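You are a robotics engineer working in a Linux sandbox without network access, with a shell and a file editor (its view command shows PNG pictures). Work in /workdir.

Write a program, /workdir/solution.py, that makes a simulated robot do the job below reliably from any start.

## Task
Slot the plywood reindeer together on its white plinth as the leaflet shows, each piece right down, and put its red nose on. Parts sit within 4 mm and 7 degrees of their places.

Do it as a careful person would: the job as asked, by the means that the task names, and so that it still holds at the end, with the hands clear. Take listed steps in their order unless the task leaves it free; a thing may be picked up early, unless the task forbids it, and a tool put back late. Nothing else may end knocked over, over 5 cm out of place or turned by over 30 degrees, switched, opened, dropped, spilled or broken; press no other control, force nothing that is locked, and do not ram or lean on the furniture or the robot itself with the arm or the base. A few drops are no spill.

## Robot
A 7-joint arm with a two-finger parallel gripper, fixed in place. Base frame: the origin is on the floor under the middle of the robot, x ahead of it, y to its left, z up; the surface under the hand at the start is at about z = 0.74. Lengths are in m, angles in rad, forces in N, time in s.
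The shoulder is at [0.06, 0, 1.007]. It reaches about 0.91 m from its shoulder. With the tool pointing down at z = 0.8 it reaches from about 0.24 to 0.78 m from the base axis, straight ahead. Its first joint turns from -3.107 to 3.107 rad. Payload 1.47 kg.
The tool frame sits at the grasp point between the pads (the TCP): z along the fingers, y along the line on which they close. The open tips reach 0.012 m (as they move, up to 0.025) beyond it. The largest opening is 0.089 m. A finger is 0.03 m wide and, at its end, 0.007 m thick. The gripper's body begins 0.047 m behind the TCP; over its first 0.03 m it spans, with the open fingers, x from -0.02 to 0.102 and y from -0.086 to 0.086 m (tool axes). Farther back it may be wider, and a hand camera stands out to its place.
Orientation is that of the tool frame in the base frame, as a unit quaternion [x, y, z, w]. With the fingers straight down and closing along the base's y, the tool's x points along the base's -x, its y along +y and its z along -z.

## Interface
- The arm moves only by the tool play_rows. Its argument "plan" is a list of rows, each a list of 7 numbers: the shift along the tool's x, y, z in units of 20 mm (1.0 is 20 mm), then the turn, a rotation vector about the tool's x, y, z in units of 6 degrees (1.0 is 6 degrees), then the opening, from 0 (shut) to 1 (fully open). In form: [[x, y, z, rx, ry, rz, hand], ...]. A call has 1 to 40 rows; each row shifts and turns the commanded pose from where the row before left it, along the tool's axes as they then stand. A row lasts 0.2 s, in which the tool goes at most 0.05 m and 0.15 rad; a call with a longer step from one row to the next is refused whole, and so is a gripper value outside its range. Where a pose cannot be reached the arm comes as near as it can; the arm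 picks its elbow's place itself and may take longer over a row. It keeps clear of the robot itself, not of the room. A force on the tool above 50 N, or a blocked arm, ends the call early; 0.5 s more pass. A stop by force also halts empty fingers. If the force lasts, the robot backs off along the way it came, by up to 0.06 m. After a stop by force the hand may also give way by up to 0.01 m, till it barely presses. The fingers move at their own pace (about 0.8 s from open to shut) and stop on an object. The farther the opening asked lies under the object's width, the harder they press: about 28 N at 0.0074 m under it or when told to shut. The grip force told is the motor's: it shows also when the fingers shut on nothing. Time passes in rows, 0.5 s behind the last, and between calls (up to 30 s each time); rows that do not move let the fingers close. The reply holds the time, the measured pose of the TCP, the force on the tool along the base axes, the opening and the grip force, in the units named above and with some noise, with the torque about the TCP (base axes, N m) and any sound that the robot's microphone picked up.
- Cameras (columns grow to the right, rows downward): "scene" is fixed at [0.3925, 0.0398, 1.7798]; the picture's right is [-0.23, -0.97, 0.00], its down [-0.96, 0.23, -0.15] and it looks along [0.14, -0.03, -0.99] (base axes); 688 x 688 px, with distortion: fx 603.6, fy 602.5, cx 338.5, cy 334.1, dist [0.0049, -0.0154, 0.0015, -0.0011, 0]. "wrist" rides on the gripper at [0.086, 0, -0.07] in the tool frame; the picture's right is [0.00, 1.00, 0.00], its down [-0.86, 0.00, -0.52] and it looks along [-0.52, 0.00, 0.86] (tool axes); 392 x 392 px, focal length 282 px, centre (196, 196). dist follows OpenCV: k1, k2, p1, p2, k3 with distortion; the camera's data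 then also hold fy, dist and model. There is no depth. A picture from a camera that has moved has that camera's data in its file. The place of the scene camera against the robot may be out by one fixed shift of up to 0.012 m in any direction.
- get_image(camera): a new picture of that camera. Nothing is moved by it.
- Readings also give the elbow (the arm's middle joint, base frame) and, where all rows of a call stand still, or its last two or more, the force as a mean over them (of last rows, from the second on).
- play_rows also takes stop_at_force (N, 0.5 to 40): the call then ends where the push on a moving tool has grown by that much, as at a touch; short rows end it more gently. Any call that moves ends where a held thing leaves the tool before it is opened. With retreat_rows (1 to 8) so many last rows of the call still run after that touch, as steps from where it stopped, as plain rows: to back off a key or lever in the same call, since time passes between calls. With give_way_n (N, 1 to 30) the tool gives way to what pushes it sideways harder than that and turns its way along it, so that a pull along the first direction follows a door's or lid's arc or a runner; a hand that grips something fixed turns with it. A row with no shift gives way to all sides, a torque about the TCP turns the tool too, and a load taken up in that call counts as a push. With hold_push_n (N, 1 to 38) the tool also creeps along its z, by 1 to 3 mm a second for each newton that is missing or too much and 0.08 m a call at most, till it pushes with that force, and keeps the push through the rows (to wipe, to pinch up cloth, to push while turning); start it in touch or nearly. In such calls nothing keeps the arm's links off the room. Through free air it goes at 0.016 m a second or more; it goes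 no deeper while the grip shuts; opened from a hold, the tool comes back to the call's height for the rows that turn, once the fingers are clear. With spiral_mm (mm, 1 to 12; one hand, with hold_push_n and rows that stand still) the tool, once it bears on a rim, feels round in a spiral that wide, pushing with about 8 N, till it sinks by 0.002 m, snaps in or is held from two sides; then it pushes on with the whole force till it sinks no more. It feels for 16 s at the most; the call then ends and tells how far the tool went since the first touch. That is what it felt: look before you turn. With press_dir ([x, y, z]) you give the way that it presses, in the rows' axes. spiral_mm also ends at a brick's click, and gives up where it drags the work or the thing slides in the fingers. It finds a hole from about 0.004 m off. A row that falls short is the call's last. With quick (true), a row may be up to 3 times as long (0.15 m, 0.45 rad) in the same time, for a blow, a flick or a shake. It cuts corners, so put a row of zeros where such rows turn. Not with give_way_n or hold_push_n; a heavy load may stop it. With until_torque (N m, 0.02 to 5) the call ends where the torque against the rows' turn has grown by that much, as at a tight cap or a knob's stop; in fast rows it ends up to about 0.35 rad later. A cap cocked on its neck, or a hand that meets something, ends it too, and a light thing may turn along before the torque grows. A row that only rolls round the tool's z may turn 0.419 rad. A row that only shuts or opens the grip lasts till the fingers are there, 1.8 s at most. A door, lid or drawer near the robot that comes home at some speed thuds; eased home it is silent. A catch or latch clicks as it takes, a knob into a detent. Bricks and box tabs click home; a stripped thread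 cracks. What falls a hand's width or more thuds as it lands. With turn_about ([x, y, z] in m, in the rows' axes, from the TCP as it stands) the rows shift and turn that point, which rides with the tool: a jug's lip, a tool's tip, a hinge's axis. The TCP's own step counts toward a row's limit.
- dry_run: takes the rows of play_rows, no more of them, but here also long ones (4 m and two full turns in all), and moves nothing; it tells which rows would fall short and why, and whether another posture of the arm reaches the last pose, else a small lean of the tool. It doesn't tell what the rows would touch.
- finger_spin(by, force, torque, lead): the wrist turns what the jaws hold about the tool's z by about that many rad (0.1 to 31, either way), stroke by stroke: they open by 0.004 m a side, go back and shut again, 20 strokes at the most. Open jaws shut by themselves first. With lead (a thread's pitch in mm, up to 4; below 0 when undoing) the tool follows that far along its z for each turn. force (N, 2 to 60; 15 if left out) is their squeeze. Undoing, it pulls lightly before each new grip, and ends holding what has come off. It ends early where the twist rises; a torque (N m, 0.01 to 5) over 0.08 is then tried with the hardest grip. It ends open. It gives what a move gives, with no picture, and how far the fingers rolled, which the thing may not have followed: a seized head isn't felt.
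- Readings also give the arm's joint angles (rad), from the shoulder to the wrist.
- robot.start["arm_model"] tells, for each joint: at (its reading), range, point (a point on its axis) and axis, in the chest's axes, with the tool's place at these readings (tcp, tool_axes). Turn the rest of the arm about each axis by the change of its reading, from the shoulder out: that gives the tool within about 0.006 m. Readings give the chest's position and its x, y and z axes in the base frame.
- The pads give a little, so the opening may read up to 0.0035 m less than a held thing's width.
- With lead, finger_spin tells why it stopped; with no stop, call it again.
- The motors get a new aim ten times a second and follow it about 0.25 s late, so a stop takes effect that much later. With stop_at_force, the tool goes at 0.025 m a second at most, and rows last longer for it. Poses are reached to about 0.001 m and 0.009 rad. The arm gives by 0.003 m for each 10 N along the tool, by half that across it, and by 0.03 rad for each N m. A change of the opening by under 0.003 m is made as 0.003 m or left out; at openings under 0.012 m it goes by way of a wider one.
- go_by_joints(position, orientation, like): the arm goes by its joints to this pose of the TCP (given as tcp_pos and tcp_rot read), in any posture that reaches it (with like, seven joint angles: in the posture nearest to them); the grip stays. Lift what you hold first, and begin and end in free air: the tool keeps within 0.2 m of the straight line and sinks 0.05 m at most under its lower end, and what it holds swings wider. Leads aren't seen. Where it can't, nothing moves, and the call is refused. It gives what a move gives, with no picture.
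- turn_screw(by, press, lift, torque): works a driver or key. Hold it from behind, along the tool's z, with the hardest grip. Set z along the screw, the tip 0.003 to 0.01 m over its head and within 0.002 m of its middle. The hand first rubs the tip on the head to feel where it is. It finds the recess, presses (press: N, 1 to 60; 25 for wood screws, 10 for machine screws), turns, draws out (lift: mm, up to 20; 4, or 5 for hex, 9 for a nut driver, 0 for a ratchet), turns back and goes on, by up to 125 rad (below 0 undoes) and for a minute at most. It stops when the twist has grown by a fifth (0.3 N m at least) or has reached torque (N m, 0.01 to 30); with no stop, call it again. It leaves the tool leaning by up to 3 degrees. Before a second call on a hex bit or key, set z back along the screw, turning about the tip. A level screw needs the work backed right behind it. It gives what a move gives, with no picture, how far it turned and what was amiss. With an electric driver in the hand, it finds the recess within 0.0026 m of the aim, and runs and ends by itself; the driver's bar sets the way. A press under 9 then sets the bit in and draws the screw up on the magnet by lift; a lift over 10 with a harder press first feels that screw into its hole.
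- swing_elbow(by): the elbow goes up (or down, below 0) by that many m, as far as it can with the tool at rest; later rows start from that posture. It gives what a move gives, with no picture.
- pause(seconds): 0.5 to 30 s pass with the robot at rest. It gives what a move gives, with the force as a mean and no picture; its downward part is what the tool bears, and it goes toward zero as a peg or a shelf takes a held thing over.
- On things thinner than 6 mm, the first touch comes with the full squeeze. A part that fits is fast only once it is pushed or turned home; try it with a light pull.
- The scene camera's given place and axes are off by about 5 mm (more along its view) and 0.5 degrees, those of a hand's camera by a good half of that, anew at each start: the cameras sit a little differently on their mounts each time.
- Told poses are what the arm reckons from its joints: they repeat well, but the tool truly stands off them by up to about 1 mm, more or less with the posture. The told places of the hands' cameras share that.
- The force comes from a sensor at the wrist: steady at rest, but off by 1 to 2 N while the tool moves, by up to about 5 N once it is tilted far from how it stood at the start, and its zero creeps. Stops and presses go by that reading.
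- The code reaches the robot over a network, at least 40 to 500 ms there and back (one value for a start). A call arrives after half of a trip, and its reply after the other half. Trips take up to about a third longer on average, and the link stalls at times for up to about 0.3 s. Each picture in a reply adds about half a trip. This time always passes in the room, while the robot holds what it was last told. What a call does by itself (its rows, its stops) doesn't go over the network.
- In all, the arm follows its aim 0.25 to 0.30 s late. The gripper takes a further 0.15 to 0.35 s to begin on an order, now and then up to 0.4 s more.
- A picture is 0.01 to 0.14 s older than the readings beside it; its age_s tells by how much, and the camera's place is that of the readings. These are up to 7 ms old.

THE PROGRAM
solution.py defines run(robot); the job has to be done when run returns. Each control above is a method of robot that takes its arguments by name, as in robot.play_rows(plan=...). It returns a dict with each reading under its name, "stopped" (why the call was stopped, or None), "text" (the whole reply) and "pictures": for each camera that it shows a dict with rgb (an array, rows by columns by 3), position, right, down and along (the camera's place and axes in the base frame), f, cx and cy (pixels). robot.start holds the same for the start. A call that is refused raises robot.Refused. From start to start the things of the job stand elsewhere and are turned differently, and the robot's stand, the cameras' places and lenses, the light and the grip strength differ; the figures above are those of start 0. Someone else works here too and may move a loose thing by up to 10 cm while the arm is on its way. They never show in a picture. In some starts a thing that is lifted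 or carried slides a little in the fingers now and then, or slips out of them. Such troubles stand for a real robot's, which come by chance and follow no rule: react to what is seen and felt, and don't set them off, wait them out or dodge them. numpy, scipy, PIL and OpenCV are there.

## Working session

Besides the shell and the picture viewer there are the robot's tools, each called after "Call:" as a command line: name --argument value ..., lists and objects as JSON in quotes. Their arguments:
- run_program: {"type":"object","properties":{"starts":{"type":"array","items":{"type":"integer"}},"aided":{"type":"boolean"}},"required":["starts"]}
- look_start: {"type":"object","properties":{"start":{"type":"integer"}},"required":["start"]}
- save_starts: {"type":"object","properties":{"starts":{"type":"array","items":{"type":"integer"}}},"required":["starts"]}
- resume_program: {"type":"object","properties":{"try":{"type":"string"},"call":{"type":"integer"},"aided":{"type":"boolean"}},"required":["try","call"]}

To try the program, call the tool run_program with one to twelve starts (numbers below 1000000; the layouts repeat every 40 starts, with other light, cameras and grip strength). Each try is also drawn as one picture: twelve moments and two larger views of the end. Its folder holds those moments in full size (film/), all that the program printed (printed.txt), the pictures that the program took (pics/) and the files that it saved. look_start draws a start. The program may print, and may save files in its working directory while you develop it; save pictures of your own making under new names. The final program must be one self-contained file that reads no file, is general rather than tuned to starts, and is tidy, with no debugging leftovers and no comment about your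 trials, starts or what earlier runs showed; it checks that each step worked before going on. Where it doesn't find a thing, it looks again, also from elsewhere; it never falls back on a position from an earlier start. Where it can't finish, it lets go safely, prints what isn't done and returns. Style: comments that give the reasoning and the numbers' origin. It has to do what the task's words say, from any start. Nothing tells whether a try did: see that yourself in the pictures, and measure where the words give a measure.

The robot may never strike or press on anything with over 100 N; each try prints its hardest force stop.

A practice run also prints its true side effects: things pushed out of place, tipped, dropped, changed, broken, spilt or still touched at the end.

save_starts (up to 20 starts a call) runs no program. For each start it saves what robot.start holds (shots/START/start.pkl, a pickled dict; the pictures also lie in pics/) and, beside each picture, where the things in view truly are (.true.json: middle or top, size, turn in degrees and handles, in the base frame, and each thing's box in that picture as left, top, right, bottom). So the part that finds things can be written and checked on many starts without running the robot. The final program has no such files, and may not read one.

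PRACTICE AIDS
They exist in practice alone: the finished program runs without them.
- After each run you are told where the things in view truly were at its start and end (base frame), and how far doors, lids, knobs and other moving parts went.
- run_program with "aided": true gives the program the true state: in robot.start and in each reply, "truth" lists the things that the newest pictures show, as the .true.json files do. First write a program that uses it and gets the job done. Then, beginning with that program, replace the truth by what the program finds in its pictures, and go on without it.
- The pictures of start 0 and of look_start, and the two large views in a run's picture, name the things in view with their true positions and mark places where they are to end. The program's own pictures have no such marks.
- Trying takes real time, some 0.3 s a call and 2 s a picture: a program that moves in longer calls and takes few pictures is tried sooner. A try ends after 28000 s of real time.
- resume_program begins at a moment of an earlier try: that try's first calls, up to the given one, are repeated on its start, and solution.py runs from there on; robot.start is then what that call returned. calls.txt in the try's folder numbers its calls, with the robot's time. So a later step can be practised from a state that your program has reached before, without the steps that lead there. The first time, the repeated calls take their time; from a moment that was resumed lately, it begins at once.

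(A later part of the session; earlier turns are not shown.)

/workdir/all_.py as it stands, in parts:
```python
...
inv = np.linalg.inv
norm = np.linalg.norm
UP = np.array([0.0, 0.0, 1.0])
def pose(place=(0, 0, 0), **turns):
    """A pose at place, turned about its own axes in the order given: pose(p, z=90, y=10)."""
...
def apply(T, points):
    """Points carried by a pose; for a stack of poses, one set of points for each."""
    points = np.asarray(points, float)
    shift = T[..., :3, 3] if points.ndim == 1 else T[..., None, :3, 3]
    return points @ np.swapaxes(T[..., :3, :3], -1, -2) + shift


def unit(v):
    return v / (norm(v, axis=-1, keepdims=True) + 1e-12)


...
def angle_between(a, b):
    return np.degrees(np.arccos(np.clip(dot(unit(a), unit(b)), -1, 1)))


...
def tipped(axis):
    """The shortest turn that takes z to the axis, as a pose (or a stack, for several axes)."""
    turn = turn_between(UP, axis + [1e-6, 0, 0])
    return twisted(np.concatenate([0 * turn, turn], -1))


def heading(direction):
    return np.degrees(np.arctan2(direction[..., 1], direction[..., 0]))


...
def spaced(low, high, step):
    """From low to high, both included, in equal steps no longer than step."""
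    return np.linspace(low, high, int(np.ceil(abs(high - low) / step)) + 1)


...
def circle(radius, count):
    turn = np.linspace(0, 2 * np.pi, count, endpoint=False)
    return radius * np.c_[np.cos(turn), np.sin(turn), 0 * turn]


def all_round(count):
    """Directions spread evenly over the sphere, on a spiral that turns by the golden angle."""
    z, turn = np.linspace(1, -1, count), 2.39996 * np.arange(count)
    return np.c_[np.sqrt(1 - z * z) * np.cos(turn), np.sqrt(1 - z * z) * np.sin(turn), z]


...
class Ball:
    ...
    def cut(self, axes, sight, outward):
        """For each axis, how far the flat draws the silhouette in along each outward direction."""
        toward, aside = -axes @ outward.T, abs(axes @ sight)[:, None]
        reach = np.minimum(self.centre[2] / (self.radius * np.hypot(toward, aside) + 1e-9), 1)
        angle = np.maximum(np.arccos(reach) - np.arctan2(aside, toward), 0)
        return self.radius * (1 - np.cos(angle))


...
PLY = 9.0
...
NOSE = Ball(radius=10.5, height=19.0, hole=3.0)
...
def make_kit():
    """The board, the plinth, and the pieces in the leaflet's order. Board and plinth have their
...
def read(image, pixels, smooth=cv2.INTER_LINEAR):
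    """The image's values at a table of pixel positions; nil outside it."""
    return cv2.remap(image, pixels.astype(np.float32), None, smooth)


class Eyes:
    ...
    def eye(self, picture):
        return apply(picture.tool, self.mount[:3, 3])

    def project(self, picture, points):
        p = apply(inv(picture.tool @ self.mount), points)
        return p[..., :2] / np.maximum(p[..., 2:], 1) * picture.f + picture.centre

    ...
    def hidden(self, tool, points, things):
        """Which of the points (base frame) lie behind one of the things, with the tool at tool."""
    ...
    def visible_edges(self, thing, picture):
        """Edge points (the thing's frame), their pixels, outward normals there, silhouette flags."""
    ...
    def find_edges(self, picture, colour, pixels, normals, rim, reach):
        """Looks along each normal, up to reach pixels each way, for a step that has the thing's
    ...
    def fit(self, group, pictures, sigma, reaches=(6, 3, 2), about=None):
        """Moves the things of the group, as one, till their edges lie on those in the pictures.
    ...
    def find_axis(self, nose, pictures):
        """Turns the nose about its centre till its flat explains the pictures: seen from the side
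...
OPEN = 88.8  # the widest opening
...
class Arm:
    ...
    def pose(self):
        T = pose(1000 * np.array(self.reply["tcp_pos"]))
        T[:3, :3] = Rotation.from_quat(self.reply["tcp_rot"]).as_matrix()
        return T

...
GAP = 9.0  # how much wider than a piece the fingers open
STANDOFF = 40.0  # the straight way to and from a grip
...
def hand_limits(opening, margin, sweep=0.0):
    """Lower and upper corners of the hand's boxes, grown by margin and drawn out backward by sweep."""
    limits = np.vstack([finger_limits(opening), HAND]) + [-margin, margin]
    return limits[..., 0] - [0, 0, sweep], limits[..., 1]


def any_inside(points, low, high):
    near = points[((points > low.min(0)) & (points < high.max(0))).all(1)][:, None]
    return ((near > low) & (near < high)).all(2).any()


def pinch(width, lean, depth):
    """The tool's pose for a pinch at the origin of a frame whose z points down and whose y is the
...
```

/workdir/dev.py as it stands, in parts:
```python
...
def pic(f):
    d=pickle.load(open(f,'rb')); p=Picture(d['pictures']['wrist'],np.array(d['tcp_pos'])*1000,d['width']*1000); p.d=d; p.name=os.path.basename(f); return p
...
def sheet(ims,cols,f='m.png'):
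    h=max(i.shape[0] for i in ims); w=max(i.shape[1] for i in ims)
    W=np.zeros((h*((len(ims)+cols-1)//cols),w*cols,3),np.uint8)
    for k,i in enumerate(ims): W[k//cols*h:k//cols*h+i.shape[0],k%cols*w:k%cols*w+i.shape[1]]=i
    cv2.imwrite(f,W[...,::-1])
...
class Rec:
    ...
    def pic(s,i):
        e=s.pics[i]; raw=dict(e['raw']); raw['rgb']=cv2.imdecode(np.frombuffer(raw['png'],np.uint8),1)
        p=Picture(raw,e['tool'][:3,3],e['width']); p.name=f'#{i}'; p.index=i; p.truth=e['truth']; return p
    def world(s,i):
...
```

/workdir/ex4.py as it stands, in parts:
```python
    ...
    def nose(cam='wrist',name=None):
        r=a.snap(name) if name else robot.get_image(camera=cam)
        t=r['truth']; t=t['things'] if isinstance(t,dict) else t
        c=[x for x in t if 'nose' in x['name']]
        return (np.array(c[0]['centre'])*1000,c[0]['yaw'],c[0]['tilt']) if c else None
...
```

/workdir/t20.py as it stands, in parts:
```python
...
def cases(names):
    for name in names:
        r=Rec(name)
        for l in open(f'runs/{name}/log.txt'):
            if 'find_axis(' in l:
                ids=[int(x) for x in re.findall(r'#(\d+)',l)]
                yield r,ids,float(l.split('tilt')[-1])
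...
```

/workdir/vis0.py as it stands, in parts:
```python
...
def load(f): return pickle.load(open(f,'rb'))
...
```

```bash
cd /workdir && cat harness.py mk.py ed.py dev.py t20.py lg.sh tr.py v.py fake.py; ls; ls runs | tail -20; df -h . | tail -1
```

```text
# ================================ development harness (not part of the final program) ================
import pickle, time, traceback, functools
_DROP = globals().get('_DROP', {})
np.set_printoptions(precision=1, suppress=True, linewidth=200)
_S = {'job': None, 'robot': None, 'pics': [], 'depth': 0, 'truth': None, 'log': None, 'calls': 0}
def _say(*a):
    print(f"{_S['job'].arm.reply['t'] if _S['job'] else 0:6.1f} c{_S['calls']:<3d}" + ' ' * _S['depth'], *a, file=_S['log'], flush=True)
def _things(t): return t['things'] if isinstance(t, dict) else t
class _Proxy:
    def __init__(s, r): s._r = r
    def __getattr__(s, k):
        v = getattr(s._r, k)
        if not callable(v) or isinstance(v, type): return v
        def f(**kw):
            out = v(**kw); _S['calls'] += 1
            if k == 'get_image': _S['raw'] = out
            if k in ('play_rows', 'go_by_joints', 'swing_elbow'): _S.setdefault('joints', []).append([_S['calls'], out['t'], *out['joint angles'], *out['tcp_pos'], *out['elbow']])
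            if any('out of reach' in x for x in out): _say('!short', [out[x] for x in out if 'out of reach' in x][0][:150])
            if out.get('truth') is not None and k == 'get_image': _S['truth'] = _things(out['truth'])
            if out.get('stopped'): _say('!stopped', out['stopped'][:90], np.array(out['ft_force']))
            if 'sound' in out['text'].lower() or 'heard' in out['text'].lower(): _say('!sound', [l for l in out['text'].split('\n') if 'sound' in l.lower() or 'heard' in l.lower()])
            if k == 'dry_run' and 'every row' not in out['text']: _say('!dry', out['text'][:300].replace('\n', ' '))
            return out
        return f
def _state():
    j = _S['job']
    return dict(things={t.name: (None if t.pose is None else t.pose.copy(), t.held) for t in [j.board, *j.eyes.things]}, mount=j.eyes.mount.copy(), white=j.eyes.white.copy(), seated=[p.name for p in j.seated],
                racks=next((t.solids for t in j.eyes.things if t.name == 'racks'), None) and [(b.loops[0], b.half * 2, b.frame) for b in next(t.solids for t in j.eyes.things if t.name == 'racks')])
_picture = Arm.picture
def _pic(self):
    p = _picture(self); raw = dict(_S['raw']['pictures']['wrist']); raw['png'] = cv2.imencode('.png', raw.pop('rgb'))[1].tobytes()
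    p.index = len(_S['pics'])
    _S['pics'].append(dict(raw=raw, tool=self.pose, width=self.width, truth=_S['truth'], state=_state(), call=_S['calls']))
    return p
Arm.picture = _pic
def _d(T):
    sw, sp = swing_and_spin(T); return f"{T[:3,3]} spin{sp:.0f} lean{norm(sw):.0f}"
def _where(t):
    if t.pose is None: return f'{t.name}: ?'
    T = t.pose_at(_S['job'].arm.pose); c = apply(T, (t.skin.min(0) + t.skin.max(0)) / 2)
    s = f"{t.name}{'*' * t.held}: {c} yaw{heading(T[:3,0]):.1f} tilt{angle_between(T[:3,2], UP):.1f}"
    tr = [x for x in _S['truth'] or [] if t.name.split()[-1] in x['name'].split()[-1]]
    if tr:
        x = min(tr, key=lambda x: norm(np.array(x['centre']) * 1000 - c)); s += f" err{c - np.array(x['centre']) * 1000} T:yaw{x.get('yaw')} tilt{x.get('tilt')}"
    return s
def _fmt(a):
    if isinstance(a, Thing): return a.name
    if isinstance(a, Picture): return f'#{a.index}'
    if isinstance(a, Transfer): return f"<{'SEAT' if a.seats else 'REST'} {_fmt(a.grip)} to {_d(a.target @ a.grip.pose)}>"
    if isinstance(a, Grip): return f"grip(w{a.width:.0f} c{a.cost:.0f} tip{apply(a.pose, [0, 0, fingertip(a.width)])} z{(10 * a.pose[:3,2]).round()})"
    if isinstance(a, np.ndarray): return _d(a) if a.shape == (4, 4) else str(a) if a.size < 8 else f'arr{a.shape}'
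    if isinstance(a, (list, tuple)): return '[' + ' '.join(map(_fmt, a)) + ']' if len(a) < 20 else f'list{len(a)}'
    if isinstance(a, float): return f'{a:.2f}'
    return str(a)
def _trace(cls, name, enter=True, after=None, args=None):
    if not hasattr(cls, name): return
    f = getattr(cls, name)
    @functools.wraps(f)
    def g(self, *a, **k):
        head = name + '(' + ', '.join(map(_fmt, a[:args])) + ''.join(f', {x}={_fmt(y)}' for x, y in k.items() if x != 'about') + ')'
        if enter: _say(head)
        _S['depth'] += 1; t0 = time.process_time()
        try: out = f(self, *a, **k)
        except Exception as e:
            _S['depth'] -= 1; _say(name if enter else head, 'RAISED', repr(e)); raise
        _S['depth'] -= 1; dt = time.process_time() - t0
        if out is not None or not enter or after: _say(name if enter else head, '->', _fmt(out), f'({dt:.1f}s)' if dt > 1 else '', after(self, *a) if after else '')
        return out
    setattr(cls, name, g)
for n in ('look_round', 'take', 'insert', 'set_down', 'release', 'put_aside', 'inspect', 'push', 'finish'): _trace(Job, n)
for n in ('choose', 'is_seated', 'look_at', 'survey'): _trace(Job, n, False)
_trace(Arm, 'feel_for_hole', False, after=lambda s: s.reply['text'][-200:].replace('\n', ' ') * 0 + str(s.pose[:3, 3]))
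_trace(Arm, 'raise_elbow', False)
_trace(Eyes, 'find_axis', False, after=lambda s, p, *a: _where(p))
_trace(Job, 'locate', after=lambda s, p, *a: _where(p))
_trace(Job, 'track', False, after=lambda s, p, *a: f"slid{(p.place - apply(s.first_hold[1], p.middle))} {twist_of(inv(s.first_hold[1]) @ p.pose)[3:]} {_where(p)}")
_trace(Eyes, 'search', False, after=lambda s, p, *a: _where(p), args=2)
_trace(Arm, 'grip', False, after=lambda s, *a: f'{s.width:.1f}')
_fit = Eyes.fit
def _fit2(self, group, pictures, sigma, *a, **k):
    import sys
    before = [t.pose for t in group]; out = _fit(self, group, pictures, sigma, *a, **k)
    if sys._getframe(1).f_code.co_name != 'search':
        t = group[0]; m = twist_of(inv(before[0]) @ t.pose); m[:3] = apply(t.pose, t.middle) - apply(before[0], t.middle)
        _say(f"fit {t.name}{'+' * (len(group) - 1)} {_fmt(pictures)} {out:.2f} moved{m}")
    return out
Eyes.fit = _fit2
_follow = Arm.follow
def _follow2(self, path, touch=None, *a, **k):
    out = _follow(self, path, touch, *a, **k)
    if touch: _say('guarded', out, 'off', self.pose[:3, 3] - path[-1][:3, 3], np.array(self.reply['ft_force']))
    return out
Arm.follow = _follow2
_rng = np.random.default_rng(); _dropped = set()
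_go = Job.go
def _go2(self, goal):
    p = self.held
    if p and p.name not in _dropped:
        _dropped.add(p.name)
        if _rng.random() < _DROP.get(p.kind, _DROP.get('all', 0)):
            arm = self.arm; path = self.route(goal) or [arm.pose]; f = float(np.clip(_rng.uniform(-0.1, 1.1), 0, 1))
            k = int(f * len(path)); path = [arm.pose, *path, path[-1], path[-1], path[-1]][:k + 4]
            rows = arm.rows(path)
            for r in rows[k:]: r[6] = (arm.width + 3.5) / OPEN
            for i in range(0, len(rows), 40): arm.reply = arm.robot.play_rows(plan=rows[i:i + 40])
            arm.reply = arm.robot.pause(seconds=0.7); arm.grip(0); _say('FORCED DROP', p.name, round(f, 2), _d(arm.pose))
            raise Setback(f'forced drop of {p.name} at {f:.2f}')
    return _go(self, goal)
Job.go = _go2
_init = Job.__init__
def _init2(self, robot):
    _init(self, robot); _S['job'] = self
Job.__init__ = _init2
_run = run
def run(robot):
    _S['log'] = open('log.txt', 'w'); _S['robot'] = robot; t0 = time.process_time()
    try: _run(_Proxy(robot))
    except Exception:
        _say(traceback.format_exc()); print(traceback.format_exc()[-600:])
    finally:
        _say('END cpu', round(time.process_time() - t0)); 
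        pickle.dump(dict(pics=_S['pics'], final=_state(), joints=np.array(_S.get('joints', [])), shoulder=_S['job'].arm.shoulder), open('rec.pkl', 'wb'))
import sys
PARTS=['a_geom','b_kit','c_vision','d_arm','e_plan','f_job']
s=''.join(open(f'/workdir/src/{p}.py').read() for p in PARTS)
for extra in sys.argv[1:]: s+=open(extra).read() if extra.endswith('.py') else '\n_DROP = dict(%s)\n'%extra
compile(s,'solution.py','exec'); open('/workdir/solution.py','w').write(s)
def sub(f,a,b):
    f=f if '/' in f or f.endswith('.py') else f'src/{f}.py'
    s=open(f).read(); assert s.count(a)==1,(f,s.count(a),a); open(f,'w').write(s.replace(a,b))
def between_marks(f,a,b,new):
    f=f if '/' in f or f.endswith('.py') else f'src/{f}.py'
    s=open(f).read(); assert s.count(a)==1,(f,s.count(a),a); i=s.index(a); j=s.index(b,i) if b else len(s); open(f,'w').write(s[:i]+new+s[j:])
import pickle,glob,re,sys,time,os
def source(parts):
    s=''.join(open(f'/workdir/src/{p}.py').read() for p in parts)
    return s
PARTS=['a_geom','b_kit','c_vision','d_arm','e_plan','f_job']
open('/workdir/all_.py','w').write(source(PARTS))
exec(compile(source(PARTS),'/workdir/all_.py','exec'))
np.set_printoptions(precision=2,suppress=True,linewidth=170)
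def pic(f):
    d=pickle.load(open(f,'rb')); p=Picture(d['pictures']['wrist'],np.array(d['tcp_pos'])*1000,d['width']*1000); p.d=d; p.name=os.path.basename(f); return p
def overlay(E,p,things,sc=3,reach=2):
    im=cv2.resize((255*(p.rgb/255)**0.8).astype(np.uint8),None,fx=sc,fy=sc,interpolation=cv2.INTER_CUBIC)
    for t in things:
        if t.pose is None or not t.shapes: continue
        pts,px,n,rim=E.visible_edges(t,p)
        if not len(pts): continue
        off,tr=E.find_edges(p,t.colour,px,n,rim,reach)
        for q,o,w,r in zip(px,off,tr,rim):
            c=((0,255,0) if r else (0,255,255)) if (abs(o)<1 and w>(0.2 if r else 0.1)) else ((255,0,255) if r else (0,0,255))
            cv2.circle(im,tuple(np.round(((q+0.5)*sc-0.5)*16).astype(int)),12 if sc>1.5 else 4,c,-1,cv2.LINE_AA,4)
    im=np.ascontiguousarray(im[::-1,::-1]); cv2.putText(im,getattr(p,'name',''),(4,14),0,0.5,(255,255,0)); return im
def sheet(ims,cols,f='m.png'):
    h=max(i.shape[0] for i in ims); w=max(i.shape[1] for i in ims)
    W=np.zeros((h*((len(ims)+cols-1)//cols),w*cols,3),np.uint8)
    for k,i in enumerate(ims): W[k//cols*h:k//cols*h+i.shape[0],k%cols*w:k%cols*w+i.shape[1]]=i
    cv2.imwrite(f,W[...,::-1])
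def rect(E,p,T,ur,vr,sc=6,y=0,gamma=0.7,step=10):
    U,V=np.meshgrid(np.arange(ur[0],ur[1],1/sc),np.arange(vr[1],vr[0],-1/sc))
    X=apply(T,np.stack([U,0*U+y,V],-1).reshape(-1,3)); q=E.project(p,X).reshape(*U.shape,2)
    im=np.clip(read(p.rgb,q,cv2.INTER_CUBIC),0,255)
    from vis0 import grid
    return grid(im,ur,vr,sc,step,gamma)

class Rec:
    """Replay of a harness recording: r=Rec('020_start4'); p=r.pic(i); j=r.world(i)"""
    def __init__(s,name):
        d=pickle.load(open(f'/workdir/runs/{name}/rec.pkl','rb')); s.pics=d['pics']; s.final=d['final']; s.shoulder=d['shoulder']; s.name=name
    def pic(s,i):
        e=s.pics[i]; raw=dict(e['raw']); raw['rgb']=cv2.imdecode(np.frombuffer(raw['png'],np.uint8),1)
        p=Picture(raw,e['tool'][:3,3],e['width']); p.name=f'#{i}'; p.index=i; p.truth=e['truth']; return p
    def world(s,i):
        st=s.pics[i]['state'] if i<len(s.pics) else s.final; e=s.pics[min(i,len(s.pics)-1)]
        class A(Arm):
            def __init__(a): a.shoulder=s.shoulder; a.opening=e['width']
            pose=e['tool']; width=e['width']
            def can_follow(a,path): return True
        j=Job.__new__(Job); real=globals()['Arm']; globals()['Arm']=lambda r:A()
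        try: j.__init__(None)
        finally: globals()['Arm']=real
        if 'leaflet' in st['things']: j.eyes.things.append(make_leaflet(j.board))
        if st['racks']: j.eyes.things.append(Thing('racks','board',[],[Prism(o,t,f) for o,t,f in st['racks']]))
        for t in [j.board,*j.eyes.things]: t.pose,t.held=st['things'][t.name]
        for t in j.eyes.things:
            if t.name in ('racks','leaflet'): t.pose=j.board.pose
        j.eyes.mount=st['mount']; j.eyes.white=st['white']; j.by={t.name:t for t in [j.board,*j.eyes.things]}
        j.seated=[j.by[n] for n in st['seated']]
        return j
    def view(s,i,after=None,names=None,sc=1.5):
        j=s.world(i+1 if after is None else after); p=s.pic(i)
        return overlay(j.eyes,p,[t for t in j.eyes.things if names is None or t.name in names],sc)
from dev import *
def cases(names):
    for name in names:
        r=Rec(name)
        for l in open(f'runs/{name}/log.txt'):
            if 'find_axis(' in l:
                ids=[int(x) for x in re.findall(r'#(\d+)',l)]
                yield r,ids,float(l.split('tilt')[-1])
def axis2(self,nose,pictures,HOLE=3.5,TH=0.2,WCUT=0.0,show=None):
    axes=all_round(1500); axes=np.vstack([UP,axes[angle_between(axes,UP)>30]])
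    hole=apply(tipped(axes),np.vstack([circle(HOLE,10),circle(HOLE/2,5)])-NOSE.centre)
    normals=all_round(600)
    centre=nose.place; S=np.zeros(len(axes)); C=np.zeros(len(axes))
    for picture in pictures:
        nose.pose=pose(centre-NOSE.centre)
        if self.fit([nose],[picture],[1.5,1.5,1.5,.01,.01,.01],(4,2,2))<0.3: continue
        c=nose.place; eye=self.eye(picture); sight=unit(eye-c); scale=picture.f/norm(eye-c)
        points,pixels,nn,rim=self.visible_edges(nose,picture)
        offset,trust=self.find_edges(picture,nose.colour,pixels,nn,rim,6)
        miss=offset-np.median(offset)+scale*NOSE.cut(axes,sight,unit(points-NOSE.centre))
        C-=np.minimum(miss**2,2)@trust
        others=[*self.others(nose),picture.fingers]
        red=np.log(picture.rgb[...,0]+10)
        front=normals[normals@sight>0.35]; front=front[~self.hidden(picture.tool,c+NOSE.radius*front,others)]
        v=read(red,self.project(picture,c+NOSE.radius*front)[None])[0]
        A=lambda n:np.concatenate([n,n[...,2:]**2,n[...,:1]*0+1],-1)
        w=np.ones(len(v))
        for _ in range(5):
            k=np.linalg.lstsq(A(front)*w[:,None],v*w,rcond=None)[0]; w=1/(1+((A(front)@k-v)/0.08)**2)
        dark=A(-axes)@k
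        dark=dark[:,None]-read(red,self.project(picture,c+hole))
        facing=np.maximum(-axes@sight-0.1,0)
        seen=~self.hidden(picture.tool,c-NOSE.radius*axes,others)
        S+=(np.clip(dark,-0.1,0.6).mean(1)-TH)*facing*seen
    nose.pose=pose(centre-NOSE.centre)
    return axes,S,C-C[0]
if __name__=='__main__':
    out=[]
    for r,ids,t in cases(sys.argv[1:]):
        j=r.world(ids[0]); n=j.by['nose']; ps=[r.pic(i) for i in ids]
        axes,S,C=axis2(j.eyes,n,ps); out.append((t,S,C,ids))
        f=lambda s:f"{angle_between(axes[s.argmax()],UP):4.0f} {heading(axes[s.argmax()]):4.0f} ({s.max():5.2f})"
        print(ids[0],len(ids),f'true {t:4.0f}','| dark',f(S),'| cut',f(C),'| both',f(S+C/60))
    pickle.dump((axes,out),open('axis.pkl','wb'))
#!/bin/bash
# lg.sh run from to : compact log
awk -v a=${2:-0} -v b=${3:-99999} '$1+0>=a && $1+0<=b' runs/$1/log.txt | grep -v -E "is_seated.*False|grip\(.*None  (1[78]|9\.2|8\.8|88)|locate\(|look_at|take\(|insert\(|release\(|guarded False" | sed -e 's/stopped in row/row/; s/; the commanded.*\[/ [/; s/  */ /g' | cut -c1-${4:-190}
import pickle,sys
d=pickle.load(open(f'runs/{sys.argv[1]}/rec.pkl','rb')); last={}
for i,e in enumerate(d['pics']):
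    for x in e['truth'] or []:
        if sys.argv[2] in x['name']:
            v=(x['centre'],x.get('yaw'),x.get('tilt'))
            if last.get(x['name'])!=v: print(i,x['name'],v); last[x['name']]=v
from dev import *
r=Rec(sys.argv[1]); cols=int(sys.argv[2]); sc=float(sys.argv[3]); ims=[]
for a in sys.argv[4:]:
    i,_,k=a.partition(':'); ims.append(r.view(int(i),int(k) if k.isdigit() else None,[] if k=='-' else None,sc))
sheet(ims,cols)
from dev import *
def world(px,py,upto):
    board,plinth,pieces=make_kit()
    X=lambda x,y,z=0,h=749:pose((px+x,py+y,h),z=z)
    board.pose=X(55,0,-90); plinth.pose=X(0,0,-90,775)
    for p,T in zip(pieces,(X(-15,265),X(-15,325),X(115,274.5,-90),X(-15,-255),X(-15,-320),X(-15,-190),X(105,-225,0,757))): p.pose=T
    racks=make_racks(board,plinth,pieces); lf=make_leaflet(board); racks.pose=lf.pose=board.pose
    for p in pieces[:upto]: p.pose=p.parent.pose@p.seat
    return board,plinth,pieces,[board,plinth,*pieces,racks,lf]
SH=np.array([60.,0,1007])
def desc(T):
    sw,sp=swing_and_spin(T); z=T[:3,2]
    return f"tcp{T[:3,3].round()} spin{sp:.0f} lean{norm(sw):.0f}{'v' if T[2,0]<-.05 else '^'} to{heading(z):.0f}"
def tell(piece,tr,pl):
    g=tr.grip; a=piece.pose@g.pose; b=tr.target@g.pose; sp=pl.space
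    po=lambda T:tuple(int(x) for x in sp.posture(T)[2:])
    return f"{'SEAT' if tr.seats else 'rest'} w{g.width} c{g.cost:.0f} tip{apply(g.pose,[0,0,fingertip(g.width)]).round()} | {desc(a)} {po(a)} -> {desc(b)} {po(b)} short {pl.shortfall(g,tr.target,tr.seats)} tilt{angle_between(tr.target[:3,2],UP):.0f}"
if __name__=='__main__':
  for px,py in ((582,-90),(582,10),(582,110),(632,60)):
    for k in range(7):
        board,plinth,pieces,things=world(px,py,k); p=pieces[k]; t0=time.time()
        pl=Planner(p,Space(board,plinth,[t for t in things[1:] if t is not p],SH)); tr=next(pl.transfers(),None); t1=time.time()
        g=tr.grip
        path=pl.space.route(raised(p.pose@g.pose,LIFT),raised(tr.target@g.pose,p.travel+HOVER),g.width,apply(inv(g.pose),p.skin))
        print(p.name,tell(p,tr,pl),round(t1-t0,1),path and (len(path),int(max(T[2,3] for T in path))),round(time.time()-t1,1))
all_.py
asm4.py
axis.pkl
bundle.py
dev.py
diag.py
ed.py
ex1.py
ex2.py
ex3.py
ex4.py
ex5.py
ex6.py
ex7.py
ex_asm.py
fake.py
harness.py
lg.sh
lib.py
m.png
m1.png
mk.py
mont.py
pics
refine.py
refined.pkl
runs
shots
show.py
solution.py
src
src_bak1
src_old
start0
t1.py
t10.py
t11.py
t12.py
t13.py
t14.py
t15.py
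t16.py
t17.py
t18.py
t19.py
t2.py
t20.py
t2b.py
t3.py
t4.py
t5.py
t6.py
t7.py
t8.py
t9.py
tab.py
tr.py
v.py
vis0.py
021_start3
021_start8
022_start3
023_start21
023_start3
024_start4
025_start4
026_start4
027_start4
028_start4
029_start2
029_start21
029_start3
029_start4
030_start0
030_start1
030_start4
030_start5
030_start6
030_start7
/dev/vda        252G  3.4G   78G   5% /
```

```bash
cd /workdir && grep -c "find_axis(" runs/*/log.txt | grep -v ":0"; grep "find_axis(" runs/030_start6/log.txt | head -3; cat > t21.py <<'EOF'
from dev import *
from t20 import cases
def axis3(self,nose,pictures,HOLE=3.5,TH=0.2,CAP=1.5):
    axes=all_round(1500); axes=np.vstack([UP,axes[angle_between(axes,UP)>30]])
    hole=apply(tipped(axes),np.vstack([circle(HOLE,10),circle(HOLE/2,5)])-NOSE.centre)
    normals=all_round(600)
    centre=nose.place; S=[]; C=[]
    for picture in pictures:
        nose.pose=pose(centre-NOSE.centre)
        if self.fit([nose],[picture],[1.5,1.5,1.5,.01,.01,.01],(4,2,2))<0.3: continue
        c=nose.place; eye=self.eye(picture); sight=unit(eye-c); scale=picture.f/norm(eye-c)
        points,pixels,nn,rim=self.visible_edges(nose,picture)
        offset,trust=self.find_edges(picture,nose.colour,pixels,nn,rim,6)
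        y=offset+scale*NOSE.cut(axes,sight,unit(points-NOSE.centre))
        A=np.c_[nn,np.ones(len(nn))]; miss=y-np.median(y,1)[:,None]
        for _ in range(3):
            w=trust/(1+miss**2)
            k=np.linalg.solve(np.einsum('an,ni,nj->aij',w,A,A)+np.eye(3)*0.1,((w*y)@A)[...,None])[...,0]
            miss=y-k@A.T
        cc=-np.log1p((miss/0.5)**2)@trust
        C.append(cc-cc[0])
        others=[*self.others(nose),picture.fingers]
        red=np.log(picture.rgb[...,0]+10)
        front=normals[normals@sight>0.35]; front=front[~self.hidden(picture.tool,c+NOSE.radius*front,others)]
        v=read(red,self.project(picture,c+NOSE.radius*front)[None])[0]
        A=lambda n:np.concatenate([n,n[...,2:]**2,n[...,:1]*0+1],-1)
        w=np.ones(len(v))
        for _ in range(5):
            k=np.linalg.lstsq(A(front)*w[:,None],v*w,rcond=None)[0]; w=1/(1+((A(front)@k-v)/0.08)**2)
        dark=A(-axes)@k
        dark=dark[:,None]-read(red,self.project(picture,c+hole))
        facing=np.maximum(-axes@sight-0.1,0)
        seen=~self.hidden(picture.tool,c-NOSE.radius*axes,others)
        S.append((np.clip(dark,-0.1,0.6).mean(1)-TH)*facing*seen)
    nose.pose=pose(centre-NOSE.centre)
    return axes,np.array(S),np.array(C)
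if __name__=='__main__':
    out=[]
    for r,ids,t in cases(sys.argv[1:]):
        j=r.world(ids[0]); n=j.by['nose']; ps=[r.pic(i) for i in ids]
        axes,S,C=axis3(j.eyes,n,ps); out.append((t,S,C,ids,r.name)); S=S.sum(0); C=C.sum(0)
        f=lambda s:f"{angle_between(axes[s.argmax()],UP):4.0f} {heading(axes[s.argmax()]):4.0f} ({s.max():5.2f})"
        print(r.name[4:],ids[0],len(ids),f'true {t:4.0f}','| dark',f(S),'| cut',f(C),'| both',f(S+C/100))
    pickle.dump((axes,out),open('axis.pkl','wb'))
EOF
time python3 t21.py 030_start6
```

```text
runs/030_start6/log.txt:41
 598.2 c373 find_axis(nose, [#89 #90 #91 #92]) -> None  nose: [ 748.2 -202.6  758.7] yaw10.7 tilt127.4 err[-0.8  0.4 -0.3] T:yaw76.0 tilt128
 686.7 c428 find_axis(nose, [#104 #105 #106]) -> None  nose: [825.2  58.6 758.7] yaw-134.0 tilt137.3 err[-0.8  0.6 -0.3] T:yaw-75.0 tilt124
 764.7 c473 find_axis(nose, [#113 #114 #115 #116 #117 #118]) -> None (1.0s) nose: [453.9  69.5 749.2] yaw118.9 tilt154.1 err[-0.1  0.5 -0.8] T:yaw-30.0 tilt56
start6 89 4 true  128 | dark  139  102 ( 0.39) | cut   56   50 ( 8.14) | both  137   95 ( 0.39)
start6 104 3 true  124 | dark  131  177 ( 0.00) | cut  129 -171 (32.93) | both  129 -171 ( 0.31)
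start6 113 6 true   56 | dark    0    0 ( 0.00) | cut   54   10 (14.52) | both   49    7 ( 0.13)
start6 125 6 true   88 | dark   97   51 ( 0.12) | cut   81   60 (24.70) | both   86   50 ( 0.33)
start6 139 6 true   88 | dark   96  149 ( 0.02) | cut  106  162 ( 6.12) | both    0    0 ( 0.00)
start6 151 6 true  146 | dark  154   56 ( 0.20) | cut  144   65 (29.91) | both  144   65 ( 0.46)
start6 163 6 true   56 | dark    0    0 ( 0.00) | cut   53  -63 (27.58) | both   53  -63 ( 0.18)
start6 180 6 true  126 | dark  135  160 ( 0.24) | cut  130  157 (25.29) | both  133  152 ( 0.43)
start6 192 6 true   88 | dark   97  -21 ( 0.27) | cut  100  -38 (21.51) | both   86  -22 ( 0.43)
start6 204 6 true    0 | dark    0    0 ( 0.00) | cut   93  -89 ( 0.40) | both    0    0 ( 0.00)
start6 216 6 true   56 | dark    0    0 ( 0.00) | cut   46  117 ( 6.08) | both   42  121 ( 0.06)
start6 230 6 true  146 | dark  153    3 ( 0.27) | cut  148    8 (26.68) | both  151   16 ( 0.46)
start6 247 6 true  146 | dark  150   81 ( 0.15) | cut  145   85 (45.10) | both  145   85 ( 0.60)
start6 259 6 true   56 | dark    0    0 ( 0.00) | cut   62  -77 (36.88) | both   54  -75 ( 0.27)
start6 276 6 true   88 | dark   90 -157 ( 0.10) | cut   88 -165 ( 6.10) | both   88 -165 ( 0.13)
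start6 293 6 true   88 | dark   95 -114 ( 0.06) | cut   99 -131 (17.00) | both   86 -107 ( 0.16)
start6 307 6 true   88 | dark  101 -156 ( 0.12) | cut   90 -157 ( 6.10) | both   96 -159 ( 0.15)
start6 321 6 true   88 | dark   95  -29 ( 0.10) | cut   87  -15 (24.96) | both   87  -15 ( 0.28)
start6 333 6 true  128 | dark  136 -148 ( 0.22) | cut  127 -146 (49.14) | both  130 -151 ( 0.64)
start6 345 6 true   56 | dark    0    0 ( 0.00) | cut   58  110 (27.22) | both   58  110 ( 0.18)
start6 359 6 true  124 | dark  134  -18 ( 0.24) | cut  120  -19 (36.58) | both  120  -19 ( 0.49)
start6 373 6 true   88 | dark   97   51 ( 0.13) | cut   89   46 (14.43) | both   89   46 ( 0.24)
start6 385 6 true    0 | dark    0    0 ( 0.00) | cut   76   89 ( 2.32) | both    0    0 ( 0.00)
start6 397 6 true   88 | dark   97  116 ( 0.23) | cut   52   55 ( 4.44) | both   92  113 ( 0.19)
start6 409 6 true  146 | dark  154  108 ( 0.20) | cut  151  101 (35.81) | both  151  101 ( 0.53)
start6 426 6 true   56 | dark    0    0 ( 0.00) | cut   50  132 (18.87) | both   47  137 ( 0.15)
start6 440 6 true  146 | dark  150  -89 ( 0.41) | cut  150  -89 (27.15) | both  150  -89 ( 0.69)
start6 452 6 true   56 | dark    0    0 ( 0.00) | cut   38  179 (25.74) | both   38  179 ( 0.26)
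start6 466 6 true  146 | dark  155   23 ( 0.34) | cut  146   20 (36.99) | both  149   28 ( 0.69)
start6 483 6 true   88 | dark   84  140 ( 0.13) | cut   90  138 (21.81) | both   90  138 ( 0.32)
start6 495 6 true    0 | dark    0    0 ( 0.00) | cut   98   19 ( 0.00) | both    0    0 ( 0.00)
start6 509 6 true  146 | dark  151  -69 ( 0.46) | cut  139  -68 (31.91) | both  144  -72 ( 0.71)
start6 521 6 true   88 | dark   95  161 ( 0.26) | cut   86  168 (13.11) | both   86  168 ( 0.38)
start6 533 6 true  146 | dark  151 -122 ( 0.43) | cut  142 -112 (23.80) | both  143 -125 ( 0.60)
start6 550 6 true    0 | dark    0    0 ( 0.00) | cut   63  166 ( 4.13) | both    0    0 ( 0.00)
start6 562 6 true   88 | dark   96  129 ( 0.18) | cut   54   62 ( 7.55) | both   87  123 ( 0.15)
start6 579 6 true  124 | dark  135  -83 ( 0.45) | cut  123  -76 ( 9.07) | both  131  -78 ( 0.45)
start6 591 6 true   56 | dark    0    0 ( 0.00) | cut   36  171 (10.76) | both   36  171 ( 0.11)
start6 603 6 true  128 | dark  136   75 ( 0.24) | cut  125   69 (23.92) | both  125   69 ( 0.41)
start6 615 6 true   56 | dark    0    0 ( 0.00) | cut   35  151 (15.05) | both   35  151 ( 0.15)
start6 632 6 true  146 | dark  147  -97 ( 0.30) | cut  147  -97 (51.83) | both  147  -97 ( 0.81)
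real	0m11.931s
user	0m11.779s
sys	0m0.262s
```

```bash
cd /workdir && python3 - <<'EOF'
import pickle,glob,numpy as np
np.set_printoptions(precision=2,suppress=True,linewidth=170)
f=sorted(glob.glob('shots/*/start.pkl'))[0]; d=pickle.load(open(f,'rb'))
for k,v in d['arm_model'].items(): print(k,np.array(v).round(3).tolist())
EOF
grep -n -E "blocked|left the tool|closed to" runs/030_*/log.txt | grep -v RAISED | cut -c1-200 | head -40; for s in 0 1 4 5 6 7; do echo == $s; sort runs/030_start$s/printed.txt | uniq -c | cut -c1-140; done
```

```text
at [1.402, 1.093, -2.068, 2.078, 0.909, 1.719, 2.29]
range [[-3.054, 3.054], [-2.025, 2.059], [-3.054, 3.054], [-0.052, 3.159], [-3.054, 3.054], [-1.658, 3.107], [-3.054, 3.054]]
point [[0.06, 0.0, 0.0], [0.06, 0.0, 0.0], [0.104, 0.256, 0.135], [0.147, 0.237, 0.157], [0.412, 0.028, 0.254], [0.412, 0.028, 0.254], [0.462, -0.029, 0.157]]
axis [[0.0, 0.0, 1.0], [-0.986, 0.168, 0.0], [0.149, 0.875, 0.46], [0.538, 0.318, -0.78], [0.653, -0.743, 0.147], [0.751, 0.66, -0.0], [-0.0, -0.0, -1.0]]
runs/030_start0/log.txt:31:  70.5 c44   !stopped stopped in row 5: the held thing left the tool; the commanded pose is now the measured one [-0.1  0.3 -0.4]
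runs/030_start0/log.txt:142: 292.3 c185   !stopped stopped in row 3: the arm was blocked; the commanded pose is now the measured one [ 0.6 -0.2 -1.6]
runs/030_start0/log.txt:145: 293.4 c186 !stopped stopped in row 4: the arm was blocked; the commanded pose is now the measured one [ 0.6  0.1 -0.2]
runs/030_start1/log.txt:200: 453.5 c256 !stopped stopped in row 5: the held thing left the tool; the commanded pose is now the measured one [ 0.8 -0.2 -0.4]
runs/030_start1/log.txt:231: 526.5 c302 !stopped stopped in row 22: the held thing left the tool; the commanded pose is now the measured on [ 0.4  0.  -0.9]
runs/030_start4/log.txt:233: 481.1 c300  !stopped stopped in row 4: the held thing left the tool; the commanded pose is now the measured one [ 0.2  0.1 -0.5]
runs/030_start6/log.txt:316: 621.3 c387 !stopped stopped in row 25: the held thing left the tool; the commanded pose is now the measured on [-0.3 -0.9 -0.8]
runs/030_start6/log.txt:510:1100.1 c671 !stopped stopped in row 40: the held thing left the tool; the commanded pose is now the measured on [ 0.5 -0.6 -0.7]
runs/030_start6/log.txt:675:1504.7 c918 !stopped stopped in row 22: the held thing left the tool; the commanded pose is now the measured on [-0.7 -0.5 -1.7]
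runs/030_start6/log.txt:743:1668.2 c1025 !stopped stopped in row 34: the held thing left the tool; the commanded pose is now the measured on [-0.7 -0.9 -0.5]
runs/030_start6/log.txt:781:1768.9 c1089 !stopped stopped in row 5: the held thing left the tool; the commanded pose is now the measured one [-0.4  0.1 -0.5]
runs/030_start6/log.txt:1119:2545.2 c1578 !stopped stopped in row 4: the held thing left the tool; the commanded pose is now the measured one [-0.7 -0.1 -1. ]
runs/030_start6/log.txt:1255:2879.9 c1788 !stopped stopped in row 20: the held thing left the tool; the commanded pose is now the measured on [-1.1  0.2 -0.8]
runs/030_start6/log.txt:1419:3279.9 c2035 !stopped stopped in row 24: the held thing left the tool; the commanded pose is now the measured on [-0.5  1.1 -1. ]
runs/030_start6/log.txt:1488:3454.6 c2144 !stopped stopped in row 19: the held thing left the tool; the commanded pose is now the measured on [-1.2  1.4 -1.6]
runs/030_start6/log.txt:1619:3779.7 c2343 !stopped stopped in row 15: the held thing left the tool; the commanded pose is now the measured on [-1.   1.  -1.3]
runs/030_start6/log.txt:1656:3878.2 c2408 !stopped stopped in row 14: the held thing left the tool; the commanded pose is now the measured on [-0.8  1.4 -1.1]
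== 0
      1 Not done. Not in place: nose
      1 Setback: forced drop of antlers at 0.46
      1 Setback: forced drop of body at 0.32
      1 Setback: forced drop of front legs at 1.00
      1 Setback: forced drop of nose at 0.39
      1 Setback: stopped in row 3: the arm was blocked; the commanded pose is now the measured one
      1 Setback: stopped in row 5: the held thing left the tool; the commanded pose is now the measured one
     24 Setback: the nose was not found
== 1
      1 Not done. Not in place: ears, antlers, nose
      1 Setback: forced drop of body at 0.41
      1 Setback: forced drop of ears at 0.73
      1 Setback: forced drop of saddle at 0.85
      1 Setback: stopped in row 22: the held thing left the tool; the commanded pose is now the measured one
      1 Setback: stopped in row 5: the held thing left the tool; the commanded pose is now the measured one
      1 Setback: there is no room to set the saddle down
     25 Setback: there is no room to take the ears
== 4
      1 Not done. Not in place: antlers, nose
      1 Setback: forced drop of antlers at 1.00
      1 Setback: forced drop of ears at 0.20
      1 Setback: forced drop of saddle at 0.00
      1 Setback: stopped in row 4: the held thing left the tool; the commanded pose is now the measured one
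      2 Setback: the antlers was not found
      1 Setback: the fingers closed to 0 mm, not 19
      2 Setback: the fingers closed to 0 mm, not 32
     21 Setback: there is no room to take the antlers
== 5
      1 Setback: forced drop of ears at 0.01
      1 Setback: forced drop of front legs at 0.41
      1 The reindeer is finished.
== 6
      1 Not done. Not in place: nose
      1 Setback: forced drop of ears at 0.78
      1 Setback: forced drop of front legs at 0.39
      1 Setback: forced drop of nose at 0.37
      1 Setback: stopped in row 14: the held thing left the tool; the commanded pose is now the measured one
      1 Setback: stopped in row 15: the held thing left the tool; the commanded pose is now the measured one
      1 Setback: stopped in row 19: the held thing left the tool; the commanded pose is now the measured one
      1 Setback: stopped in row 20: the held thing left the tool; the commanded pose is now the measured one
      1 Setback: stopped in row 22: the held thing left the tool; the commanded pose is now the measured one
      1 Setback: stopped in row 24: the held thing left the tool; the commanded pose is now the measured one
      1 Setback: stopped in row 25: the held thing left the tool; the commanded pose is now the measured one
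      1 Setback: stopped in row 34: the held thing left the tool; the commanded pose is now the measured one
      1 Setback: stopped in row 40: the held thing left the tool; the commanded pose is now the measured one
      1 Setback: stopped in row 4: the held thing left the tool; the commanded pose is now the measured one
      1 Setback: stopped in row 5: the held thing left the tool; the commanded pose is now the measured one
== 7
      1 Setback: forced drop of antlers at 0.13
      1 Setback: forced drop of body at 1.00
      1 Setback: forced drop of ears at 0.75
      1 Setback: forced drop of front legs at 0.62
      1 Setback: the antlers was not found
      1 The reindeer is finished.Traceback (most recent call last):
  File "<stdin>", line 4, in <module>
numpy._core._exceptions._UFuncOutputCastingError: Cannot cast ufunc 'multiply' output from dtype('float64') to dtype('bool') with casting rule 'same_kind'
```

```bash
cd /workdir && cp -r src src_bak2 && cat > t22.py <<'EOF'
from dev import *
def edge_holds(piece):
    shape=piece.shapes[0]
    rim=np.vstack([a+np.outer(spaced(0,1,1/norm(d))[:-1],d) for a,d in zip(shape.corners,shape.sides)])
    gaps=rim[:,None]-rim
    near=norm(gaps,axis=2)<8
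    holds=[]
    for direction in range(0,180,15):
        turn=pose(z=direction)[:2,:2]
        along,across=np.moveaxis(gaps@turn,-1,0)
        front,back=(((side*along>-0.8)|~near).all(1) for side in (1,-1))
        flat=(near&(abs(along)<0.8)).sum(1)
        i,j=np.nonzero(front[:,None]&back&(abs(across)<0.7)&(along>PLY+3)&(along<OPEN-GAP))
        middle=(rim[i]+rim[j])/2
        lever=abs((middle-piece.middle[::2])@turn[:,1])
        cost=0.5*lever+np.maximum(30-flat[i]-flat[j],0)
        rows=np.c_[middle,0*i+direction,along[i,j],cost][np.argsort(cost)]
        while len(rows):
            holds.append(rows[0]); rows=rows[norm(rows[:,:4]-rows[0,:4],axis=1)>6]
    return sorted(holds,key=lambda h:h[4])
b,p,pieces=make_kit(); ims=[]
for piece in pieces[1:6]:
    t0=time.time(); H=edge_holds(piece); ok=[]
    for x,z,direction,width,cost in H:
        frame=pose((x,0,z),y=-direction,x=90,z=90)
        f=[not any_inside(apply(inv(frame@pinch(width,l,3)),piece.skin),*hand_limits(width+GAP,1.0,STANDOFF)) for l in (0,-45)]
        if any(f): ok.append((x,z,direction,width,cost))
    print(piece.name,len(H),len(ok),round(time.time()-t0,2),[tuple(np.round(h).astype(int).tolist()) for h in ok[:6]])
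    sc=2.2; im=np.full((330,520,3),255,np.uint8); P=lambda q:(int(220+sc*q[0]),int(310-sc*q[1]))
    cv2.fillPoly(im,[np.array([P(q) for q in piece.shapes[0].corners])],(230,210,180))
    for x,z,d,w,c in ok[::-1]:
        u=np.array([np.cos(np.radians(d)),np.sin(np.radians(d))])*w/2
        cv2.line(im,P([x,z]-u),P([x,z]+u),(int(min(255,c*7)),int(max(0,200-c*6)),0),1,cv2.LINE_AA)
    ims.append(im)
sheet(ims,3)
EOF
python3 t22.py
```

```text
hind legs 30 15 0.06 [(-26, 44, 165, 18, 8), (26, 44, 15, 18, 8), (0, 75, 0, 59, 10), (-28, 37, 165, 17, 12), (28, 37, 15, 17, 12), (0, 82, 0, 58, 14)]
body 27 13 0.15 [(21, 29, 90, 56, 1), (14, 29, 90, 56, 4), (7, 29, 90, 56, 8), (0, 29, 90, 56, 14), (-20, 29, 90, 56, 21), (-42, 30, 45, 75, 23)]
saddle 24 14 0.03 [(0, 21, 0, 57, 0), (0, 14, 0, 57, 4), (10, 23, 90, 45, 5), (-10, 23, 90, 45, 5), (0, 7, 0, 57, 7), (-2, 17, 30, 62, 11)]
ears 12 8 0.02 [(6, 13, 90, 24, 5), (-6, 13, 90, 24, 5), (26, 21, 105, 17, 15), (-26, 21, 75, 17, 15), (27, 21, 120, 18, 20), (-27, 21, 60, 18, 20)]
antlers 53 13 0.11 [(19, 77, 45, 27, 12), (-19, 77, 135, 27, 12), (-10, 38, 90, 76, 14), (10, 38, 90, 76, 14), (0, 19, 0, 32, 15), (0, 12, 0, 32, 18)]
```

View /workdir/m.png

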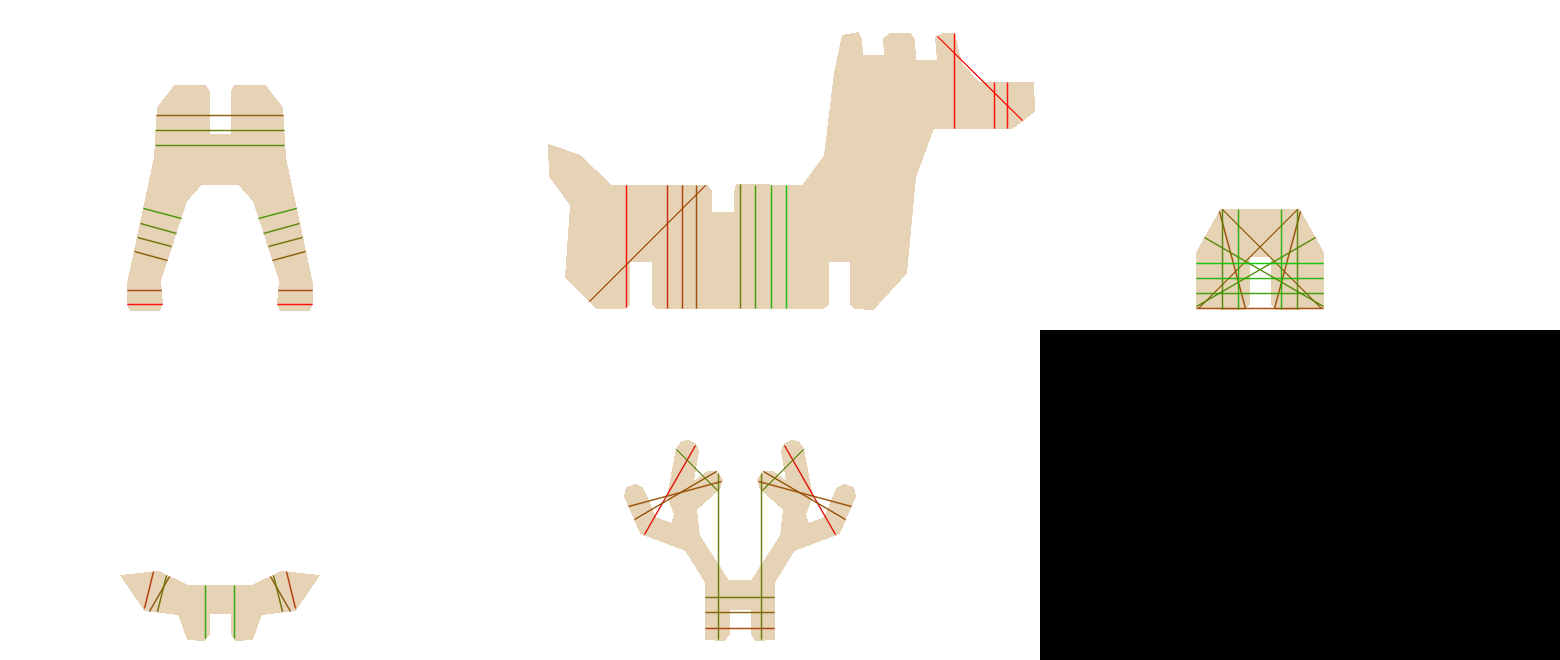

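```bash
cd /workdir && sed -i 's/for h in ok\[:6\]/for h in ok if h[0]>=-1 or piece.kind=="body"/' t22.py && python3 t22.py; grep -h -E "take\(|closed to|left the tool" runs/0{29,30}_*/log.txt | grep -v RAISED | grep -A1 -E "take\((ears|saddle|antlers|front legs|hind legs|body), grip\(w[1-9][0-9]" | sed 's/  */ /g' | cut -c1-110 | grep -v "^--" | grep -v "w9 " | head -60
```

```text
hind legs 30 15 0.07 [(26, 44, 15, 18, 8), (0, 75, 0, 59, 10), (28, 37, 15, 17, 12), (0, 82, 0, 58, 14), (30, 31, 15, 16, 15), (31, 25, 15, 16, 18), (0, 88, 0, 58, 19), (34, 9, 0, 16, 23), (34, 2, 0, 16, 36)]
body 27 13 0.16 [(21, 29, 90, 56, 1), (14, 29, 90, 56, 4), (7, 29, 90, 56, 8), (0, 29, 90, 56, 14), (-20, 29, 90, 56, 21), (-42, 30, 45, 75, 23), (-26, 29, 90, 56, 25), (-33, 29, 90, 56, 28), (-51, 29, 90, 56, 40), (98, 104, 90, 43, 41), (115, 93, 90, 21, 46), (122, 93, 90, 21, 51), (109, 105, 135, 54, 57)]
saddle 24 14 0.03 [(0, 21, 0, 57, 0), (0, 14, 0, 57, 4), (10, 23, 90, 45, 5), (0, 7, 0, 57, 7), (2, 17, 150, 62, 11), (17, 23, 90, 45, 11), (5, 23, 135, 64, 19), (12, 23, 75, 46, 21), (0, 0, 0, 57, 23)]
ears 12 8 0.02 [(6, 13, 90, 24, 5), (26, 21, 105, 17, 15), (27, 21, 120, 18, 20), (32, 23, 105, 17, 25)]
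antlers 53 13 0.12 [(19, 77, 45, 27, 12), (10, 38, 90, 76, 14), (0, 19, 0, 32, 15), (0, 12, 0, 32, 18), (29, 66, 150, 43, 21), (29, 66, 165, 44, 21), (0, 5, 0, 31, 24), (32, 68, 120, 47, 32)]
 303.8 c173 take(saddle, grip(w57 c80 tip[ 0. -11.5 11.8] z[ 0. 5. -9.]), 25)
 261.2 c167 take(body, grip(w56 c82 tip[ 6.9 -6. 28.5] z[-5. 9. 0.]), 25)
 522.1 c332 take(antlers, grip(w32 c52 tip[-0. 4.5 2.6] z[-0. -9. -5.]), 25)
 578.7 c364 take(nose, grip(w21 c15 tip[-0. -0. 4.] z[ -0. -0. -10.]), 25)
 388.7 c219 take(saddle, grip(w45 c62 tip[ 7.1 0.9 23. ] z[ 3. -10. -0.]), 25)
 436.7 c244 take(saddle, grip(w57 c52 tip[-0. 10. 3.1] z[-0. -5. -9.]), 25)
 453.5 c256 !stopped stopped in row 5: the held thing left the tool; the commanded pose is now the measured on
 507.0 c290 take(saddle, grip(w57 c52 tip[-0. 7.6 2.4] z[-0. -7. -7.]), 25)
 526.5 c302 !stopped stopped in row 22: the held thing left the tool; the commanded pose is now the measured o
 585.9 c335 take(saddle, grip(w57 c52 tip[ 0. -10. 3.1] z[ 0. 5. -9.]), 25)
 408.6 c251 take(ears, grip(w19 c88 tip[-51.1 0.9 22. ] z[ -3. -10. 0.]), 25)
 469.3 c291 take(ears, grip(w36 c64 tip[-0. 4.1 -8.5] z[-0. -9. -4.]), 25)
 481.1 c300 !stopped stopped in row 4: the held thing left the tool; the commanded pose is now the measured on
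 529.5 c333 take(ears, grip(w19 c88 tip[-44. -3. 22.] z[ -0. -10. 0.]), 25)
1356.0 c1256 take(antlers, grip(w32 c60 tip[-0. -3. 9.] z[ 0. -10. 0.]), 25)
1604.2 c1555 take(antlers, grip(w32 c60 tip[-0. -3. 9.] z[ 0. -10. 0.]), 25)
 128.6 c76 take(front legs, grip(w17 c70 tip[-32. 10. 22.3] z[-2. -5. -8.]), 25)
 116.6 c76 take(front legs, grip(w60 c52 tip[ 0. -7.6 70.4] z[ 0. 7. -7.]), 25)
 131.9 c76 take(front legs, grip(w17 c62 tip[-28.7 -0.9 34.9] z[ 1. 10. 3.]), 25)
 184.2 c102 take(front legs, grip(w60 c52 tip[ 0. -7.6 70.4] z[ 0. 7. -7.]), 25)
 784.9 c434 take(antlers, grip(w32 c52 tip[-0. 10. 3.1] z[-0. -5. -9.]), 25)
 854.6 c468 take(nose, grip(w21 c15 tip[ 0. -0. 4.] z[ 0. -0. -10.]), 25)
```

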